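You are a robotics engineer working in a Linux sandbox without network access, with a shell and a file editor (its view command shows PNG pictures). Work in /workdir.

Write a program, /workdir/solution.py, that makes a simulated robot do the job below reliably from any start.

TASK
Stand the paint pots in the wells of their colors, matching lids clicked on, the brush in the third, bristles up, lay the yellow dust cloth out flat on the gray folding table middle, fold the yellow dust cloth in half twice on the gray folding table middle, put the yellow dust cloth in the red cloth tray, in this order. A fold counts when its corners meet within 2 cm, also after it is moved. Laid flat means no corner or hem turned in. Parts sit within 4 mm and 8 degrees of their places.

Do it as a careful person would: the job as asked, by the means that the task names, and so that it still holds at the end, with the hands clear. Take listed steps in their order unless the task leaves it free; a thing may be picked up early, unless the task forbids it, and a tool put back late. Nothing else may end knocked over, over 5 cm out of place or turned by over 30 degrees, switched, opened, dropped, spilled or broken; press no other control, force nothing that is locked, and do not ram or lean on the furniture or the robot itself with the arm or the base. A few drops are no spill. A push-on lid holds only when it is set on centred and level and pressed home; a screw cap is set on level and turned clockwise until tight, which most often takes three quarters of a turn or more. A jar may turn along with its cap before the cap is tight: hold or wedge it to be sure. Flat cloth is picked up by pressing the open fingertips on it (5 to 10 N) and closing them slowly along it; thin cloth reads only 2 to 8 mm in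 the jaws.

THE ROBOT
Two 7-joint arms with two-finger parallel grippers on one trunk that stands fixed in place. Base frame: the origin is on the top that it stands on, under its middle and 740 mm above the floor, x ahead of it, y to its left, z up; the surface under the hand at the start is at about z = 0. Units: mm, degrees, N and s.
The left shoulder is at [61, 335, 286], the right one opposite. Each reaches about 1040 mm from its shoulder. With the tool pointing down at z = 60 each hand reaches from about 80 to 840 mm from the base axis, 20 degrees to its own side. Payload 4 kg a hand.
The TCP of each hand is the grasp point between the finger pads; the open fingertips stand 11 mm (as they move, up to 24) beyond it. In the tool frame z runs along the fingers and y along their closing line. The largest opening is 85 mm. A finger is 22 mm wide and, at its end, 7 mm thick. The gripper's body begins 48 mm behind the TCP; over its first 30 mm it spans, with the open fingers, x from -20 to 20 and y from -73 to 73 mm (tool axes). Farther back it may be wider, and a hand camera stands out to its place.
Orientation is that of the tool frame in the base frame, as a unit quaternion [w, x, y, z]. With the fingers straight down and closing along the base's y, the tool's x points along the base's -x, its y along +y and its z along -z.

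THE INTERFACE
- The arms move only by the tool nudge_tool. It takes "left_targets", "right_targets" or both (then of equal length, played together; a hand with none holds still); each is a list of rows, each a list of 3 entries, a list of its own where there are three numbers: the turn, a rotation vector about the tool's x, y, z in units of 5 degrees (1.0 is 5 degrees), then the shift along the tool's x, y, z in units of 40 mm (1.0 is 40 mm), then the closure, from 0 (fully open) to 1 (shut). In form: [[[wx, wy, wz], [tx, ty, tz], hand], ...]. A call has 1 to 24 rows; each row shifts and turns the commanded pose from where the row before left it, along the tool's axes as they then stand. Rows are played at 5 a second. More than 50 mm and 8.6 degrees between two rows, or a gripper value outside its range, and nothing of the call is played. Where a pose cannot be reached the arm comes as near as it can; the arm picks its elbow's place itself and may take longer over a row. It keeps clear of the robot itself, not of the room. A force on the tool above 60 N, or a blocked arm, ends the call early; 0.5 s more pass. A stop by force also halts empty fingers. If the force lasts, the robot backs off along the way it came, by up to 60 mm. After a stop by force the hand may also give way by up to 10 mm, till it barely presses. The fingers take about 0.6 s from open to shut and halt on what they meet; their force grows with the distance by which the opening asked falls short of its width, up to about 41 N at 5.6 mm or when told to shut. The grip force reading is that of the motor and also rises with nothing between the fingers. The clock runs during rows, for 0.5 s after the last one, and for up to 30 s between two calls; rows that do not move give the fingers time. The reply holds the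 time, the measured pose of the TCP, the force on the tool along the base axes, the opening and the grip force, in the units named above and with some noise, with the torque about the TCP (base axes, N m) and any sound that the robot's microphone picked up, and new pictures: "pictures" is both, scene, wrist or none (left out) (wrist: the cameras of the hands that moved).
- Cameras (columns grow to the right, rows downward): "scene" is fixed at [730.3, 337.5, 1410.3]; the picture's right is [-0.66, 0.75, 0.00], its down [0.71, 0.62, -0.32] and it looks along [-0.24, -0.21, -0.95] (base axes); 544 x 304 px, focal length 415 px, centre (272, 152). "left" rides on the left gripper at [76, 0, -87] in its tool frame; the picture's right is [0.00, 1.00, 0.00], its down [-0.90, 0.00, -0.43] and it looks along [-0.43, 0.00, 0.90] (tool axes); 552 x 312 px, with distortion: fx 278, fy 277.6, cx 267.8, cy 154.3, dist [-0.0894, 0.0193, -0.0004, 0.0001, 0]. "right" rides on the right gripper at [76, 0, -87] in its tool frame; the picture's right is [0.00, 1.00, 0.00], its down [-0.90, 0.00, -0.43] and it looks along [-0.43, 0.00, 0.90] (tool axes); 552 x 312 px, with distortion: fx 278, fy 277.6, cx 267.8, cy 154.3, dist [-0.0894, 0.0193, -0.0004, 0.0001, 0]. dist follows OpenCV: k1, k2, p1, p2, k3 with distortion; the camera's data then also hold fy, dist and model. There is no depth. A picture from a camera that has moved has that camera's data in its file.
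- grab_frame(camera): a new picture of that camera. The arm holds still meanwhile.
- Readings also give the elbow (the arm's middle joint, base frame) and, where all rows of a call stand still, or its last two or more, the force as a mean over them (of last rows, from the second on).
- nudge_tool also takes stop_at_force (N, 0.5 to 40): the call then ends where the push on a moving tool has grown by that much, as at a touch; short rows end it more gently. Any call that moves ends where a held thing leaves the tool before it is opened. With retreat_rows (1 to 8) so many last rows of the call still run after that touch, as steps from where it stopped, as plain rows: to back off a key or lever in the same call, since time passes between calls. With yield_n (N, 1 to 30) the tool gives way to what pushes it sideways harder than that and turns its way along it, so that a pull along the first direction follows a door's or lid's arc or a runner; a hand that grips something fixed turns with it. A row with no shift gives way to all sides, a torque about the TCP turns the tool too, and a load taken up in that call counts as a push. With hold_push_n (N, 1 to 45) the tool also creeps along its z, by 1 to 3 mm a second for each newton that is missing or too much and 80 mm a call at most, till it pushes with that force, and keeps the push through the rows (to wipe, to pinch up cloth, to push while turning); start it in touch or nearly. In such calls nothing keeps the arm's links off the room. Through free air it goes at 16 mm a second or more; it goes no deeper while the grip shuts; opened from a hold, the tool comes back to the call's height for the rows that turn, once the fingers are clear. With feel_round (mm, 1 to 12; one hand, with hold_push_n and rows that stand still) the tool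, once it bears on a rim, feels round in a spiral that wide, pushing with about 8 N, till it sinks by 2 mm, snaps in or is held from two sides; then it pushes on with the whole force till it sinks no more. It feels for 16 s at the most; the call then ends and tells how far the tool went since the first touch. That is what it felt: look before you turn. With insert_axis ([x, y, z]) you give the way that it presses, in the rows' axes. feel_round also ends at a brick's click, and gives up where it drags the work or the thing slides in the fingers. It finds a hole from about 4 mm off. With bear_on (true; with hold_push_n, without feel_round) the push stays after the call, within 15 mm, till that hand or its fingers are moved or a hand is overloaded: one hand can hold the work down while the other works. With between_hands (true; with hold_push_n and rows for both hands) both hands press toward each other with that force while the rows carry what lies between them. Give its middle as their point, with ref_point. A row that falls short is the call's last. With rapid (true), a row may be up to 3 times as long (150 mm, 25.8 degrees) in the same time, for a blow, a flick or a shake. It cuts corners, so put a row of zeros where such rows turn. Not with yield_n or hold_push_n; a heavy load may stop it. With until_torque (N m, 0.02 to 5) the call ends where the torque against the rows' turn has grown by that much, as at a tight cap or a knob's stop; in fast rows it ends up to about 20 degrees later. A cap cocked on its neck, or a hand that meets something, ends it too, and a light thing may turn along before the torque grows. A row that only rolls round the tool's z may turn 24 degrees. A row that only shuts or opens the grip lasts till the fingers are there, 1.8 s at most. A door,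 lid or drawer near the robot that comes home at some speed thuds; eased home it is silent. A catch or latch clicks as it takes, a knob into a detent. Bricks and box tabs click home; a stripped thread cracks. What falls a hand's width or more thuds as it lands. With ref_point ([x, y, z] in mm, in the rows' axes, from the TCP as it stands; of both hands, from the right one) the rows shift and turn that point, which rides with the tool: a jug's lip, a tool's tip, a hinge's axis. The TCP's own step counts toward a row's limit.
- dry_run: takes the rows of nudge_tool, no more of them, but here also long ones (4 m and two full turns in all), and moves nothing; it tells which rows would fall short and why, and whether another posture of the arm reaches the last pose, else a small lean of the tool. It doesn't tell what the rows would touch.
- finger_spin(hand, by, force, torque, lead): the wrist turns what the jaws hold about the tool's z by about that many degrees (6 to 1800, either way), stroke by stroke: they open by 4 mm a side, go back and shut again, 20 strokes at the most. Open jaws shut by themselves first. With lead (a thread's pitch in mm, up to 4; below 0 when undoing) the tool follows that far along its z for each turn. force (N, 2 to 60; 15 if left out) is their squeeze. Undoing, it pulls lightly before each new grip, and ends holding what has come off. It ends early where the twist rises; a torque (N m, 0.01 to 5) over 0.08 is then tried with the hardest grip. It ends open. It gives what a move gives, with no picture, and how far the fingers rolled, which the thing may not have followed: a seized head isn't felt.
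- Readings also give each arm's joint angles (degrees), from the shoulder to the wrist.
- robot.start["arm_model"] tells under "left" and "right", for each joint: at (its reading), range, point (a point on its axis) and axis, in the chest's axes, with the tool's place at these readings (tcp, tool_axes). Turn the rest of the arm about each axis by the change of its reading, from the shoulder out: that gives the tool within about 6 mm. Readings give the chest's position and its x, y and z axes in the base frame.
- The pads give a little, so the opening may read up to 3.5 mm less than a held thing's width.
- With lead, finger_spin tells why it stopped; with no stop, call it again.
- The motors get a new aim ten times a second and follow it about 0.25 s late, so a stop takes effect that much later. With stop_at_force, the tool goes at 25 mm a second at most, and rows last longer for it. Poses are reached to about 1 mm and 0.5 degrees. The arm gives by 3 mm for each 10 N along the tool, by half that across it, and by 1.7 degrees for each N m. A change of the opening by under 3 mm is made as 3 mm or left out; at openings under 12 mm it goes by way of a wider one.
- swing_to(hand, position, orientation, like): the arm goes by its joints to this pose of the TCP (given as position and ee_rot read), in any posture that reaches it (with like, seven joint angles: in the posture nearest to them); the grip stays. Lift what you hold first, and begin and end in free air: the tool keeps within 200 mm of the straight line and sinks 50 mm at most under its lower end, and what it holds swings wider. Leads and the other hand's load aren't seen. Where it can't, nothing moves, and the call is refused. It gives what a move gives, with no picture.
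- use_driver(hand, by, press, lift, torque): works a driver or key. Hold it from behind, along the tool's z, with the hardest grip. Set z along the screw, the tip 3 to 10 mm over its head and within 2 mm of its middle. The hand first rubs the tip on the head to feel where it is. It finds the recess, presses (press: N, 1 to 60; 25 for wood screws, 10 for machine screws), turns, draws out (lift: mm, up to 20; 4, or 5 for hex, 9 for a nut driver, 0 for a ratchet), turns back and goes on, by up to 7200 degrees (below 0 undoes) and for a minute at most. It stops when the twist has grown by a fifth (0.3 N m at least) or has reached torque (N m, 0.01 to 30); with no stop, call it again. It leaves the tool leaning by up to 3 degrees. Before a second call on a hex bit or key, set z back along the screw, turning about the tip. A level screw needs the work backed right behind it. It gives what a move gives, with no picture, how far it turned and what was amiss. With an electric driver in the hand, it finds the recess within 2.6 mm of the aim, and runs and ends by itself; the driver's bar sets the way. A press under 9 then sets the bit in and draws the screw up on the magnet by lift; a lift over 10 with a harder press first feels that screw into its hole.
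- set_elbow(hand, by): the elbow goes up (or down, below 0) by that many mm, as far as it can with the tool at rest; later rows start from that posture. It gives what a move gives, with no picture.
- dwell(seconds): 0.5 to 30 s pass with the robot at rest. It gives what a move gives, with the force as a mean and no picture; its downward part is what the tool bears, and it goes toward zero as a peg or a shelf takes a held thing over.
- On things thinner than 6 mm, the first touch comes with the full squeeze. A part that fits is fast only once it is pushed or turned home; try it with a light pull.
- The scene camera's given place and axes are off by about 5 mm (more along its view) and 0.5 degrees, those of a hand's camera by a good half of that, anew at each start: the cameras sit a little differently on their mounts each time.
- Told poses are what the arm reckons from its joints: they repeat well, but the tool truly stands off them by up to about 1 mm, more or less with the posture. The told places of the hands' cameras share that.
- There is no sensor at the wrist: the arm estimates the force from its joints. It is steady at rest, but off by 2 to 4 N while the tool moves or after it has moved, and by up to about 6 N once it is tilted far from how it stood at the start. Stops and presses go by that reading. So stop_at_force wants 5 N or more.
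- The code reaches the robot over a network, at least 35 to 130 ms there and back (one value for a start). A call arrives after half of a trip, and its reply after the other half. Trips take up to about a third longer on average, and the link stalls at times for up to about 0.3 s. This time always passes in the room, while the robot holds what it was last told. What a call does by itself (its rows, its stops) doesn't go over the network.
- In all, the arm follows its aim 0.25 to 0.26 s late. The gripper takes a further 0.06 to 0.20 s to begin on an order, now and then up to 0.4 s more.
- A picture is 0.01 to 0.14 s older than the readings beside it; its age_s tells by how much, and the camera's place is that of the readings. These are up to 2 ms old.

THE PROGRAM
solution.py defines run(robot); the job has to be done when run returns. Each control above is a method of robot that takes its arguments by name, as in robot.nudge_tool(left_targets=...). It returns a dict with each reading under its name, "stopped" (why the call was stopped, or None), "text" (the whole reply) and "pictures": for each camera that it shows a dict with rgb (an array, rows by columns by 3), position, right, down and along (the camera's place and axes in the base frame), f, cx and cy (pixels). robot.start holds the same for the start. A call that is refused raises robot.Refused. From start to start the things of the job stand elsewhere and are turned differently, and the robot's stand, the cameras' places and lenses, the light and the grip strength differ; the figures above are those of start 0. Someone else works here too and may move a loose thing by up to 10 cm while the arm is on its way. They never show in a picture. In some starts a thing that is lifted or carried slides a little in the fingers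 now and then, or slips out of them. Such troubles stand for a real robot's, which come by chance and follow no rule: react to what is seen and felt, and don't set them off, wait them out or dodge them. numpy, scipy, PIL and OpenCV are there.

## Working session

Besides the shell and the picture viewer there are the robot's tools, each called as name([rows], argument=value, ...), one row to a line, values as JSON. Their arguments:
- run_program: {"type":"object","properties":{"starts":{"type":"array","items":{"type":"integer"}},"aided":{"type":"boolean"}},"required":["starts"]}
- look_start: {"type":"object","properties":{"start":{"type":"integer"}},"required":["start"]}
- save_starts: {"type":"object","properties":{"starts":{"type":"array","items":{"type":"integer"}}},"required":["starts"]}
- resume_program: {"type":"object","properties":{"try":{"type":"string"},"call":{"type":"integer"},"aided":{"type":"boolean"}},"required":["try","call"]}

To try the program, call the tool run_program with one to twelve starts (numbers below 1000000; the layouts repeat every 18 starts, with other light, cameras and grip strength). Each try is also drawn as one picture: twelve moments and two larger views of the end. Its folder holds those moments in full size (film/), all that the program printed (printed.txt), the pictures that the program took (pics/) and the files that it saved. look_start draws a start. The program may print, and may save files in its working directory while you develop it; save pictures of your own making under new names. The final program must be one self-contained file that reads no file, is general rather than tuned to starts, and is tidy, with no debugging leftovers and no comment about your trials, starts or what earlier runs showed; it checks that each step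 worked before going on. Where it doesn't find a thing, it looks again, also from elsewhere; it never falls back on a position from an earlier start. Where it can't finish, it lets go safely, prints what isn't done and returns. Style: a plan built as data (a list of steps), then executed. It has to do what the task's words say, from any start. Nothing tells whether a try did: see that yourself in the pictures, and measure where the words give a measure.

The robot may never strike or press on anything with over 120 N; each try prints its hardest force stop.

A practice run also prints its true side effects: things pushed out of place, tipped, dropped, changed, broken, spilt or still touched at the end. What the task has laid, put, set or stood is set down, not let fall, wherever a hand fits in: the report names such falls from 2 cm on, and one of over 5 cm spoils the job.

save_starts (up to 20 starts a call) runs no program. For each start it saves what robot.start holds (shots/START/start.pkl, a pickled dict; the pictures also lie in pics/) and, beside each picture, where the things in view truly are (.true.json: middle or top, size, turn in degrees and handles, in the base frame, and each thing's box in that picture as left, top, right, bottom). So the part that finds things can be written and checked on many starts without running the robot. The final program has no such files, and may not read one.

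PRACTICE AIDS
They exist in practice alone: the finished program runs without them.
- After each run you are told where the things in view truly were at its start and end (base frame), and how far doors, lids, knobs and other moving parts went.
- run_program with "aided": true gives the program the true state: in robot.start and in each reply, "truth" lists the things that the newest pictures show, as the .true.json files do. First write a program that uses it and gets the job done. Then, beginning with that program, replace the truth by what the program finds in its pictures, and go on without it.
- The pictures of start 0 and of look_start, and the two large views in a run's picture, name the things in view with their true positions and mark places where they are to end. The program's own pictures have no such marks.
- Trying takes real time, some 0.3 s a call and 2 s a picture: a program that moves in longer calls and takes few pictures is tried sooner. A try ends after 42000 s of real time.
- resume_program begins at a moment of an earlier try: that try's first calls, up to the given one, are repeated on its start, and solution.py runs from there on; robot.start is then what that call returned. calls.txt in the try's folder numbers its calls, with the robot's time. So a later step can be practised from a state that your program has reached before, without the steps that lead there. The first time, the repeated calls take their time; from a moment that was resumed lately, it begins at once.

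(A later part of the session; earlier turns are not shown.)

```bash
cd /workdir; ls; ls src runs | head -150; wc -l src/*.py
```

```text
build.sh
close.py
fake.py
lib.py
mont.py
mounts013.pkl
pics
raw.py
runs
shots
show.py
solution.py
src
start0
t_fake.py
v
runs:
002_start0
003_start0
004_start0
004_start10
004_start12
004_start5
005_start0
005_start1
005_start10
005_start11
005_start12
005_start15
005_start16
005_start3
005_start4
005_start5
005_start6
005_start7
006_start0
006_start10
006_start12
006_start13
006_start17
006_start23
006_start27
006_start28
006_start30
006_start5
006_start8
006_start9
007_start10
007_start102
007_start12
007_start28
007_start29
007_start30
007_start46
007_start48
007_start5
007_start64
007_start66
007_start84
008_start12
009_start10
010_start102
010_start12
010_start120
010_start138
010_start156
010_start174
010_start192
010_start210
010_start30
010_start48
010_start66
010_start84
011_start12
011_start120
011_start138
011_start156
011_start174
011_start192
011_start210
011_start28
011_start46
011_start48
011_start64
011_start84
012_start12
012_start120
012_start138
012_start156
012_start174
012_start192
012_start210
012_start28
012_start46
012_start48
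012_start64
012_start84
013_start12
013_start120
013_start138
013_start156
013_start174
013_start192
013_start210
013_start28
013_start46
013_start48
013_start64
013_start84

src:
a_core.py
b_plan.py
c_sight.py
d_things.py
dev.py
e_parts.py
f_cloth.py
x1.py
x2.py
x3.py
x4.py
x5.py
x6.py
   252 src/a_core.py
   310 src/b_plan.py
   179 src/c_sight.py
   121 src/d_things.py
    40 src/dev.py
    66 src/e_parts.py
   241 src/f_cloth.py
    94 src/x1.py
    77 src/x2.py
   127 src/x3.py
    85 src/x4.py
   135 src/x5.py
   183 src/x6.py
  1910 total
```

```bash
cd /workdir; cat src/a_core.py src/b_plan.py
```

```text
import contextlib
import dataclasses
import itertools
import math

import cv2
import numpy as np
from scipy import ndimage, optimize
from scipy.spatial.transform import Rotation

FULL_OPEN = 85.0
CAMERA_TILT = 25.5
CAMERA_PLACE = np.array([76.0, 0.0, -87.0])
WRIST_TO_TCP = 309.5
GIVE = 0.3                      # mm that the arm gives along the tool for each newton


class Trouble(Exception):
    """A step cannot go on as planned."""


# ---------------------------------------------------------------- geometry
# A hand's pose is seven numbers: x, y, z of the TCP, the heading of the tool's x (the camera's side),
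# the lean of the fingers toward the base's x and y, in degrees, and the opening.

def unit(v):
    v = np.asarray(v, float)
    return v / max(np.linalg.norm(v), 1e-9)


def apart(a, b):
    return float(np.linalg.norm(np.asarray(a)[:2] - np.asarray(b)[:2]))


def heading(degrees):
    return np.array([math.cos(math.radians(degrees)), math.sin(math.radians(degrees))])


def bearing(v):
    return math.degrees(math.atan2(v[1], v[0]))


def wrap(degrees, period=360.0):
    return (degrees + period / 2) % period - period / 2


def across(v):
    return np.array([-v[1], v[0]])


def spun(v, degrees):
    """Vectors in the plane, turned anticlockwise."""
    c, s = heading(degrees)
    return np.asarray(v, float) @ np.array([[c, s], [-s, c]])


def pose(xy, z, yaw, lean=(0.0, 0.0), opening=FULL_OPEN):
    return np.array([xy[0], xy[1], z, yaw, lean[0], lean[1], opening], float)


def axes_of(p):
    """The tool's axes, as columns, for one pose or an array of poses."""
    flat = np.radians(np.reshape(p, (-1, 7))[:, 3:6])
    zero = np.zeros(len(flat))
    c, s = np.cos(flat[:, 0]), np.sin(flat[:, 0])
    upright = np.stack([c, s, zero, s, -c, zero, zero, zero, zero - 1], 1).reshape(-1, 3, 3)
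    lean = Rotation.from_rotvec(np.c_[flat[:, 2], -flat[:, 1], zero]).as_matrix()
    return (lean @ upright).reshape(np.shape(p)[:-1] + (3, 3))


def pose_of(position, axes, near_yaw, opening):
    z = axes[:, 2]
    lean = unit(z[:2]) * math.degrees(math.acos(np.clip(-z[2], -1, 1)))
    upright = Rotation.from_rotvec([-lean[1], lean[0], 0.0], degrees=True).as_matrix() @ axes
    return pose(position, position[2], near_yaw + wrap(bearing(upright[:, 0]) - near_yaw), lean, opening)


def moved(p, dxy=(0.0, 0.0), dz=0.0, opening=None):
    p = p + np.array([dxy[0], dxy[1], dz, 0, 0, 0, 0.0])
    if opening is not None:
        p[6] = opening
    return p


def tip_reach(opening):
    """How far the fingertips stand beyond the TCP at this opening."""
    return 24.0 - 0.935 * (56.94 - np.sqrt(57.15 ** 2 - (opening / 2 - 4.9) ** 2))


def tip_pose(xy, z, yaw, lean=(0.0, 0.0), opening=0.0):
    """The pose that puts the middle between the fingertips at this place."""
    return by_tips(pose(xy, z, yaw, lean, opening))


def by_tips(poses):
    """Poses given by the place of the fingertips, as poses of the TCP."""
    poses = np.array(poses)
    poses[..., :3] -= axes_of(poses)[..., 2] * tip_reach(poses[..., 6, None])
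    return poses


def tip_of(p):
    return p[:3] + axes_of(p)[:, 2] * tip_reach(p[6])


def view_pose(xy, height, yaw, tilt=CAMERA_TILT, opening=FULL_OPEN):
    """The pose whose camera looks at this place from this height: straight down at the full tilt."""
    p = pose(np.asarray(xy)[:2] + heading(yaw) * height * math.tan(math.radians(CAMERA_TILT - tilt)),
             height, yaw, heading(yaw) * tilt, opening)
    p[:3] -= axes_of(p) @ CAMERA_PLACE
    return p


def rows_between(a, b, step=45.0, angle=8.0):
    d = b - a
    tilt, lean = math.hypot(d[4], d[5]), max(math.hypot(a[4], a[5]), math.hypot(b[4], b[5]))
    return max(np.linalg.norm(d[:3]) / step, math.hypot(abs(d[3]) + tilt * lean / 120, tilt) / angle)


# ---------------------------------------------------------------- the arms

class Kinematics:
    """An arm's joints, worked for many postures at once."""

    def __init__(self, model, chest, chest_axes, sign):
        frame = np.array(chest_axes, float).T
        self.sign = sign
        self.rest = np.radians(model["at"])
        self.limits = np.array(model["range"], float)
        self.points = np.array(model["point"]) @ frame.T + chest
        self.axes = np.array([unit(a) for a in model["axis"]]) @ frame.T
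        self.skews = np.array([np.cross(np.eye(3), a) for a in self.axes])
        self.tcp = frame @ model["tcp"] + chest
        self.tool = Rotation.from_matrix(frame @ np.array(model["tool_axes"]).T).as_matrix()
        self.foot, self.shoulder = self.points[0], self.points[1]
        self.upper = np.linalg.norm(self.points[3] - self.points[1])
        self.fore = np.linalg.norm(self.points[5] - self.points[3])

    def forward(self, q):
        """For each posture: the TCP, the tool's axes, and each joint's point and axis."""
        rot, shift = np.tile(np.eye(3), (len(q), 1, 1)), np.zeros((len(q), 3))
        points, axes = np.empty((len(q), 7, 3)), np.empty((len(q), 7, 3))
        for i, skew in enumerate(self.skews):
            points[:, i], axes[:, i] = rot @ self.points[i] + shift, rot @ self.axes[i]
            angle = (q[:, i] - self.rest[i])[:, None, None]
            rot = rot @ (np.eye(3) + np.sin(angle) * skew + (1 - np.cos(angle)) * (skew @ skew))
            shift = points[:, i] - rot @ self.points[i]
        return rot @ self.tcp + shift, rot @ self.tool, points, axes

    def follow(self, q, poses, rounds=3):
        """The postures that the least joint motion reaches, their joints' points, and the misses in mm."""
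        goal, q = axes_of(poses), q.copy()
        for left in range(rounds, -1, -1):
            tcp, tool, points, axes = self.forward(q)
            twist = np.cross(tool, goal, axis=1).sum(2) / 2
            miss = np.c_[poses[:, :3] - tcp, 200 * twist]
            size = np.linalg.norm(miss, axis=1)
            if not left or size.max() < 1:
                return q, points, size
            jac = np.concatenate([np.cross(axes, tcp[:, None] - points), 200 * axes], 2)
            miss *= np.minimum(1, 120 / np.maximum(size, 1e-6))[:, None]
            q += (jac @ np.linalg.solve(jac.transpose(0, 2, 1) @ jac + 60 * np.eye(6), miss[..., None]))[..., 0]

    def upright(self, poses):
        """The postures with the elbow up that reach these poses."""
        z = axes_of(poses)[:, :, 2]
        arm = poses[:, :3] - WRIST_TO_TCP * z - self.shoulder
        span = np.clip(np.linalg.norm(arm, axis=1), abs(self.upper - self.fore) + 1, self.upper + self.fore - 1)
        azimuth = np.arctan2(arm[:, 1], arm[:, 0])
        lift = np.arctan2(np.hypot(arm[:, 0], arm[:, 1]), arm[:, 2]) - np.arccos(
            (self.upper ** 2 + span ** 2 - self.fore ** 2) / (2 * self.upper * span))
        bend = np.arccos((span ** 2 - self.upper ** 2 - self.fore ** 2) / (2 * self.upper * self.fore))
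        pitch = np.arctan2(z[:, 0] * np.cos(azimuth) + z[:, 1] * np.sin(azimuth), z[:, 2]) % (2 * np.pi)
        roll = -self.sign * (np.radians(poses[:, 3]) - azimuth)
        q = np.c_[-self.sign * azimuth, lift, 0 * lift, bend, 0 * lift, pitch - lift - bend, roll]
        return self.follow(q, poses, 12)[0]


class Hand:
    """One arm: its model, its newest readings and the pose that it was last told."""

    def __init__(self, side, start):
        self.side = side
        self.sign = 1 if side == "left" else -1
        self.model = Kinematics(start["arm_model"][side], np.array(start["chest position"]), start["chest axes"],
                                self.sign)
        self.read(start)
        self.aim = moved(self.pose, opening=FULL_OPEN)

    def read(self, reply):
        def get(name):
            return np.array(reply[f"{self.side}_{name}"], float)

        w, x, y, z = get("ee_rot")
        self.joints = np.radians(get("joint angles"))
        self.force = get("wrist_force")
        self.opening = float(get("gripper_width"))
        rolled = self.joints.copy()
        rolled[[4, 6]] = 0
        axes = self.model.forward(rolled[None])[3][0]
        yaw = wrap(bearing(axes[5]) - 90) - self.sign * math.degrees(
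            self.joints[6] + self.joints[4] * math.cos(self.joints[5]))
        self.pose = pose_of(get("position"), Rotation.from_quat([x, y, z, w]).as_matrix(), yaw, self.opening)

    def outward(self, xy):
        """The heading from the shoulder to this place: the middle of the wrist's range there."""
        return bearing(np.asarray(xy)[:2] - self.model.shoulder[:2])

    def yaws(self, xy, yaw, period=180.0):
        """The headings, whole periods from this one, that lie in the wrist's range at this place."""
        middle = self.outward(xy)
        first = middle + wrap(yaw - middle, period)
        count = int(180 / period) + 1
        return [first + k * period for k in range(-count, count + 1) if abs(first + k * period - middle) < 165]


class Path:
    """Rows for one hand or both, gathered before they are played."""

    def __init__(self, *hands):
        self.hands = hands
        self.rows = {hand: [hand.aim] for hand in hands}

    def ends(self):
        return [self.rows[hand][-1] for hand in self.hands]

    def to(self, *goals, speed=220.0, rows=1):
        """Straight on to one pose for each hand, at most at this speed in mm/s."""
        count = max([rows] + [math.ceil(rows_between(a, b, speed / 5) - 1e-6) for a, b in zip(self.ends(), goals)])
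        for hand, start, goal in zip(self.hands, self.ends(), goals):
            self.rows[hand] += [start + (goal - start) * i / count for i in range(1, count + 1)]
        return self

    def through(self, keys, speed=220.0):
        """On through a list of poses for each hand, without halting at them."""
        keys = np.array([np.vstack([start, way]) for start, way in zip(self.ends(), keys)])
        legs = [max(rows_between(a, b, speed / 5) for a, b in zip(keys[:, i], keys[:, i + 1])) + 1e-6
                for i in range(keys.shape[1] - 1)]
        marks = np.r_[0, np.cumsum(legs)]
        times = np.linspace(0, marks[-1], math.ceil(marks[-1]) + 1)[1:]
        for hand, way in zip(self.hands, keys):
            self.rows[hand] += list(np.array([np.interp(times, marks, column) for column in way.T]).T)
        return self

    def up(self, dz, **how):
        return self.to(*[moved(p, dz=dz) for p in self.ends()], **how)

    def grip(self, opening, rows=1):
        return self.to(*[moved(p, opening=opening) for p in self.ends()], rows=rows)

    def wait(self, rows):
        return self.to(*self.ends(), rows=rows)


# ---------------------------------------------------------------- rehearsing a motion

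FORBIDDEN = 100.0               # the cost from which a way is not gone
SAFE_HEIGHT = 130.0             # fingertips this high pass over all that stands on the table

# Balls that cover the hand, in the tool's axes: x, y when shut, y gained for each mm of opening, z, radius.
FINGER_BALLS = np.array([(x, s * y, s * 0.5, z, r) for s in (-1, 1) for x, y, z, r in (
    (-6, 3, -5, 5), (6, 3, -5, 5), (-5, 5, -18, 7), (5, 5, -18, 7), (0, 9, -32, 11), (0, 16, -48, 15))])
PALM_BALLS = np.array([(0, -41, -0.14, -68, 22), (0, 41, 0.14, -68, 22), (0, 0, 0, -75, 28), (0, 0, 0, -115, 44),
                       (0, 0, 0, -160, 46), (0, 0, 0, -210, 46), (0, 0, 0, -260, 48), (0, 0, 0, -310, 54),
                       (78, 0, 0, -97, 33), (45, 0, 0, -120, 30)])
HAND_BALLS = np.vstack([FINGER_BALLS, PALM_BALLS])
COLUMN_HEIGHTS = np.arange(30.0, 300, 50)
BALL_RADII = np.r_[HAND_BALLS[:, 4], [48.0] * 4, [54.0] * 6, [52.0] * len(COLUMN_HEIGHTS)]
OUTER = slice(0, len(HAND_BALLS))
COARSE = np.r_[4, 10, len(FINGER_BALLS):len(BALL_RADII)]
COARSE_RADII = BALL_RADII[COARSE] + np.r_[18, 18, [0] * (len(COARSE) - 2)]
# The robot's own middle: its foot, the plate on it, the mast and the head.
TRUNK_BALLS = np.array([(0, 0, 15, 54), (45, 0, 98, 36), (0, 0, 98, 40), (-50, 0, 98, 40), (-100, 0, 98, 45)]
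                       + [(-0.27 * z, 0, 100 + z, 32) for z in range(40, 800, 45)] + [(-220, 0, 950, 130)], float)


def hand_balls(poses):
    opening = poses[..., 6, None]
    z = HAND_BALLS[:, 3] + (np.arange(len(HAND_BALLS)) < len(FINGER_BALLS)) * tip_reach(opening)
    local = np.stack([HAND_BALLS[:, 0] + 0 * z, HAND_BALLS[:, 1] + HAND_BALLS[:, 2] * opening, z], -1)
    return poses[..., None, :3] + local @ np.swapaxes(axes_of(poses), -1, -2)


def arm_balls(model, poses, points):
    shoulder, elbow, wrist = (points[..., i, None, :] for i in (1, 3, 5))
    column = np.c_[np.tile(model.foot[:2], (len(COLUMN_HEIGHTS), 1)), COLUMN_HEIGHTS]
    return np.concatenate([hand_balls(poses),
                           wrist + (elbow - wrist) * np.linspace(0.2, 0.8, 4)[:, None],
                           elbow + (shoulder - elbow) * np.linspace(0, 0.85, 6)[:, None],
                           np.broadcast_to(column, poses.shape[:-1] + column.shape)], -2)


def gap_between(a, a_radii, b, b_radii):
    """The least gap between two sets of balls, over all leading axes."""
    square = (a ** 2).sum(-1)[..., :, None] + (b ** 2).sum(-1)[..., None, :] - 2 * a @ np.swapaxes(b, -1, -2)
    return (np.sqrt(np.maximum(square, 0)) - a_radii[:, None] - b_radii).min((-1, -2))


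def block(a, b, radius, height):
    """Something that stands on the table: a line in the plane, a radius round it, and its height."""
    return np.array([a[0], a[1], b[0], b[1], radius, height], float)


def table_top(left_edge):
    return block((-1e4, left_edge - 1e5), (1e4, left_edge - 1e5), 1e5, 0)


def plan_gap(xy, blocks):
    """How far each point lies from each block's outline, seen from above."""
    start, line = blocks[:, :2], blocks[:, 2:4] - blocks[:, :2]
    offset = np.asarray(xy)[..., None, :2] - start
    along = np.clip((offset * line).sum(-1) / np.maximum((line ** 2).sum(-1), 1e-9), 0, 1)
    return np.linalg.norm(offset - along[..., None] * line, axis=-1) - blocks[:, 4]


def block_gap(balls, radii, blocks):
    if not len(blocks):
        return np.full(balls.shape[:-2], 1e3)
    blocks = np.array(blocks)
    side, above = plan_gap(balls, blocks), balls[..., 2, None] - blocks[:, 5]
    gap = np.hypot(np.maximum(side, 0), np.maximum(above, 0)) + np.minimum(np.maximum(side, above), 0)
    return (gap - radii[:, None]).min((-1, -2))


def squeeze(margin, hard, easy):
    """A cost that is nothing with an easy margin, 1 at the hard limit and forbidding beyond it."""
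    short = np.maximum(easy - margin, 0) / (easy - hard)
    return np.where(margin < hard, FORBIDDEN * short, short ** 2)


LEANS = np.array([[(x, y) for y in range(-40, 41, 8)] for x in range(-32, 33, 8)], float)


def lean_strains(hand, tips, leans):
    """How hard it comes to the arm to have its fingertips at each place with each of that place's leans."""
    angle = np.radians(np.linalg.norm(leans, axis=-1, keepdims=True))
    back = np.concatenate([-np.radians(leans) * np.sinc(angle / np.pi), np.cos(angle)], -1)
    arm = tips[:, None, None] + back * (WRIST_TO_TCP + 24) - hand.model.shoulder
    span, aside = np.linalg.norm(arm, axis=-1), np.linalg.norm(arm[..., :2], axis=-1)
    trunk = gap_between(tips[:, None, None, None] + back[..., None, :] * np.array([[110.0], [220.0], [330.0]]),
                        np.full(3, 52.0), TRUNK_BALLS[:9, :3], TRUNK_BALLS[:9, 3])
    return sum((np.maximum(short, 0) / scale) ** 2 for short, scale in (
        (280 - span, 14), (span - 695, 14), (190 - aside, 40), (35 - trunk, 12), (angle[..., 0] - 0.72, 0.03)))


def easy_leans(tips, wishes):
    """For each hand and place of its fingertips, a lean near the wished one that keeps the arm at ease.

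    Hands that are near each other splay apart, and lean alike along the line between them."""
    first, last = (tips[hand][:, :2] for hand in (list(tips)[0], list(tips)[-1]))
    span = np.linalg.norm(last - first, axis=1)[:, None, None, None]
    line = np.where(span > 1, (last - first)[:, None, None] / np.maximum(span, 1), [1.0, 0.0])
    grid = LEANS[..., :1] * line + LEANS[..., 1:] * line[..., ::-1] * [-1, 1]
    costs, splays = {}, {}
    for hand, side in zip(tips, (1, -1)):
        splays[hand] = line * side * np.clip((160 - span) / 6, 0, 12) * (span > 1)
        costs[hand] = lean_strains(hand, tips[hand], grid + splays[hand]) \
            + ((grid - wishes[:, None, None]) ** 2).sum(-1) / 15 ** 2
    shared = sum(cost.min(2, keepdims=True) for cost in costs.values())
    leans = {}
    for hand, cost in costs.items():
        cost = np.where(span[..., 0] < 200, cost - cost.min(2, keepdims=True) + shared, cost)
        weight = np.exp(-4 * (cost - cost.min((1, 2), keepdims=True)))[..., None]
        leans[hand] = (weight * grid).sum((1, 2)) / weight.sum((1, 2)) + splays[hand][:, 0, 0]
    return leans


class Rehearsal:
    """Ways that one hand might go, each a list of key poses, tried on the arm's model."""

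    def __init__(self, hand, ways, blocks, from_here=False, steps=3, leaving=False):
        self.ways = np.array(ways)
        model = hand.model
        share = np.arange(1, steps + 1)[:, None] / steps
        legs = self.ways[:, :-1, None] + np.diff(self.ways, axis=1)[:, :, None] * share
        poses = np.concatenate([self.ways[:, :1], legs.reshape(len(ways), -1, 7)], 1)
        q = np.tile(hand.joints, (len(ways), 1)) if from_here else model.upright(poses[:, 0])
        joints, points, misses = [], [], []
        poses = poses[:, int(leaving):]
        for i in range(poses.shape[1]):
            q, at, miss = model.follow(q, poses[:, i], 6)
            joints.append(q), points.append(at), misses.append(miss)
        self.joints = np.degrees(np.stack(joints, 1))
        balls = arm_balls(model, poses, np.stack(points, 1))
        self.balls = balls[:, :, COARSE]
        room = np.minimum(self.joints - model.limits[:, 0], model.limits[:, 1] - self.joints).min(1)
        own = len(BALL_RADII) - len(COLUMN_HEIGHTS) - 1
        self.parts = {
            "reach": squeeze(-np.max(misses, 0), -6.0, -2.0),
            "joints": squeeze(room, np.array([8, 8, 8, 2.5, 8, 3, 7]), np.array([40, 30, 60, 14, 50, 15, 35])).sum(1),
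            "trunk": squeeze(gap_between(self.balls, COARSE_RADII, TRUNK_BALLS[:, :3], TRUNK_BALLS[:, 3]).min(1), 8, 35),
            "column": squeeze(gap_between(balls[:, :, OUTER], BALL_RADII[OUTER], balls[:, :, own:],
                                          BALL_RADII[own:]).min(1), 15, 45),
            "things": 3 * squeeze(block_gap(balls[:, :, OUTER], BALL_RADII[OUTER], blocks[1:]).min(1), 1.5, 14),
            "table": squeeze(block_gap(balls[:, :, len(FINGER_BALLS):own], BALL_RADII[len(FINGER_BALLS):own],
                                       blocks[:1]).min(1), 6, 20)}
        self.cost = sum(self.parts.values())

    def clear_of(self, balls):
        return squeeze(gap_between(self.balls, COARSE_RADII, balls, COARSE_RADII).min(1), 10, 45)


class Body:
    """The robot's controls."""

    def __init__(self, robot):
        self.robot = robot
        self.left, self.right = self.hands = [Hand(side, robot.start) for side in ("left", "right")]
        self.reply = robot.start
        self.heard = ""
        self.table = table_top(1e4)
        self.things = lambda: []

    def blocks(self):
        """The table's top and then all that stands on it."""
        return [self.table] + self.things()

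    def other(self, hand):
        return self.right if hand is self.left else self.left

    def take(self, reply):
        self.reply = reply
        self.heard += reply["text"]
        for hand in self.hands:
            hand.read(reply)
        return reply["stopped"]

    @staticmethod
    def row(a, b):
        axes = axes_of(a)
        spin = Rotation.from_matrix(axes.T @ axes_of(b)).as_rotvec(degrees=True) / 5
        return [spin.tolist(), (axes.T @ (b[:3] - a[:3]) / 40).tolist(), float(np.clip(1 - b[6] / FULL_OPEN, 0, 1))]

    def play(self, path, **options):
        """Plays a path; tells why it stopped early, or None."""
        count = len(path.rows[path.hands[0]]) - 1
        for first in range(0, count, 24):
            rows = {hand: path.rows[hand][first:first + 25] for hand in path.hands}
            targets = {hand.side + "_targets": [self.row(a, b) for a, b in zip(poses, poses[1:])]
                       for hand, poses in rows.items()}
            stopped = self.take(self.robot.nudge_tool(**targets, **options))
            for hand, poses in rows.items():
                hand.aim = poses[-1]
                if stopped or "hold_push_n" in options or rows_between(hand.aim, hand.pose, 1.6, 1.0) > 1:
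                    down = axes_of(hand.pose)[:, 2]
                    load = -float(hand.force @ down)
                    hand.aim = moved(hand.pose, opening=hand.aim[6])
                    hand.aim[:3] += down * GIVE * (load if load > 4 and not stopped else 0)
            if stopped:
                return stopped
        return None

    def standing(self, hand):
        """The balls that cover an arm where it is."""
        return arm_balls(hand.model, hand.pose[None], hand.model.forward(hand.joints[None])[2])[0, COARSE]

    def rate(self, ways, from_here=False, blocks=None):
        """The cost of each way. Where both hands have ways, those of the same number are gone together."""
        blocks = self.blocks() if blocks is None else blocks
        trials = [Rehearsal(hand, some, blocks, from_here) for hand, some in ways.items()]
        return sum(trial.cost for trial in trials) + (2 * trials[0].clear_of(trials[1].balls) if trials[1:] else 0)

    def polish(self, ways, stiffness, rounds=5, count=36):
        """Searches at random for leans that make these ways easier; the fingertips keep their places.

        For each key, the stiffness is the cost of ten degrees; the first key keeps its lean. Gives the cost and the ways."""
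        random = np.random.default_rng(0)
        tips = {hand: np.array([np.r_[tip_of(p), p[3:]] for p in way]) for hand, way in ways.items()}
        places = np.linspace(0, 4, len(stiffness))[:, None]
        blend = np.maximum(0, 1 - abs(places - np.arange(1, 5)))
        blend[1:, 0] = np.maximum(blend[1:, 0], places[1:, 0] < 1)
        best, spread = np.zeros((len(ways), 4, 2)), 9.0
        for _ in range(rounds):
            shape = (count,) + best.shape
            draws = best + spread * (random.normal(size=shape) * 0.6 + random.normal(size=(count, 1, 4, 2)) * 0.7) \
                * (random.random((count, 1, 4, 1)) < 0.7)
            draws[0] = best
            offsets = np.zeros((count, len(ways), len(stiffness), 7))
            offsets[..., 4:6] = blend @ draws
            tried = {hand: by_tips(keys + offsets[:, i]) for i, (hand, keys) in enumerate(tips.items())}
            costs = self.rate(tried) + ((offsets / 10) ** 2).sum((1, 3)) @ stiffness
            i = np.argmin(costs)
            best, spread = draws[i], spread * (0.9 if costs[i] > FORBIDDEN else 0.6)
        return float(costs[i]), {hand: keys[i] for hand, keys in tried.items()}

    def swing(self, hand, goal):
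        """Goes by the joints to this pose, with the elbow up; tells what hindered it, or None."""
        x, y, z, w = Rotation.from_matrix(axes_of(goal)).as_quat()
        like = np.degrees(hand.model.upright(goal[None])[0])
        try:
            stopped = self.take(self.robot.swing_to(hand=hand.side, position=goal[:3].tolist(),
                                                    orientation=[w, x, y, z], like=like.tolist()))
        except self.robot.Refused as refusal:
            return str(refusal)
        hand.aim = moved(hand.pose, opening=hand.aim[6])
        return stopped

    def right_elbow(self, hand):
        """Brings an elbow that has drifted sideways back up."""
        if abs(math.degrees(hand.joints[2])) > 22:
            with contextlib.suppress(self.robot.Refused):
                self.take(self.robot.set_elbow(hand=hand.side, by=150))

    def rest_pose(self, hand):
        return pose((350, 430), 260, 0, opening=hand.aim[6]) if hand is self.left else \
            pose((290, -270), 260, 20, opening=hand.aim[6])

    def routes(self, hand, goal):
        """Ways of five keys from where the hand is to the goal: at once, early or late, over the top or by the side."""
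        start, rest = hand.aim, self.rest_pose(hand)
        quarters = [start + (goal - start) * i / 4 for i in range(5)]
        bow = np.outer([0, 0.8, 1, 0.8, 0], np.eye(7)[2] * 90)
        out = np.outer([0, 0.8, 1, 0.8, 0], np.r_[heading(hand.outward(quarters[2])) * 110, np.zeros(5)])
        rest[3] = quarters[2][3]
        ways = np.array([quarters, quarters + bow, quarters + out, quarters + out + bow,
                         [start, quarters[2], goal, goal, goal], [start, start, start, quarters[2], goal],
                         [start, rest, rest, rest, goal], [start, rest, goal, goal, goal]])
        lengths = [sum(rows_between(a, b) for a, b in zip(way, way[1:])) for way in ways]
        return ways, np.array(lengths) / 25 + [0, 0.1, 0.1, 0.2, 0.3, 0.3, 0.3, 0.3]

    def best_route(self, goals):
        """The best routes of the left and the right hand to their goals, and their cost."""
        routes = [self.routes(hand, goals[hand]) for hand in self.hands]
        trials = [Rehearsal(hand, ways, self.blocks(), True, leaving=True) for hand, (ways, _) in zip(self.hands, routes)]
        left, right = (trial.cost + (trial.joints[:, -1, 2] / 60) ** 2 + extra for trial, (_, extra) in zip(trials, routes))
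        gaps = gap_between(trials[0].balls[:, None], COARSE_RADII, trials[1].balls[None], COARSE_RADII)
        total = left[:, None] + right + 2 * squeeze(gaps[:, :, 1:].min(2), 8, 45)
        i, j = np.unravel_index(np.argmin(total), total.shape)
        return (routes[0][0][i], routes[1][0][j]), float(total[i, j])

    def travel(self, goals):
        """Takes the hands through free air to these poses; a hand with no goal gives way if it must."""
        low = [hand for hand in goals if tip_of(hand.aim)[2] < SAFE_HEIGHT - 25 and apart(hand.aim, goals[hand]) > 40]
        if low:
            self.play(Path(*low).to(*[moved(hand.aim, dz=SAFE_HEIGHT - tip_of(hand.aim)[2]) for hand in low]))
        ways, cost = self.best_route({hand: goals.get(hand, hand.aim) for hand in self.hands})
        if len(goals) == 1 and cost > 2:
            aside = self.best_route({hand: goals.get(hand, self.rest_pose(hand)) for hand in self.hands})
            ways, cost = min((ways, cost), (aside[0], aside[1] + 0.5), key=lambda choice: choice[1])
        if cost < FORBIDDEN:
            moving = {hand: way for hand, way in zip(self.hands, ways) if hand in goals or np.ptp(way, axis=0).any()}
            stopped = self.play(Path(*moving).through(moving.values()))
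        else:
            stopped = self.swing_round(goals)
        if stopped:
            raise Trouble(f"the way is barred: {stopped}")
        for hand in goals:
            self.right_elbow(hand)

    def swing_round(self, goals):
        """Reaches the goals by the joints and by way of the rest poses, where no straight route serves."""
        for hand in sorted(self.hands, key=lambda hand: -hand.sign * hand.aim[1]):
            if rows_between(hand.aim, self.rest_pose(hand)) > 0.5:
                self.swing(hand, self.rest_pose(hand))
        ways, cost = self.best_route({hand: goals.get(hand, hand.aim) for hand in self.hands})
        if cost < FORBIDDEN:
            return self.play(Path(*self.hands).through(ways))
        for hand, goal in goals.items():
            stopped = self.swing(hand, moved(goal, dz=max(0.0, SAFE_HEIGHT + 30 - tip_of(goal)[2])))
            if stopped:
                return stopped
        return self.play(Path(*goals).to(*goals.values()))
```

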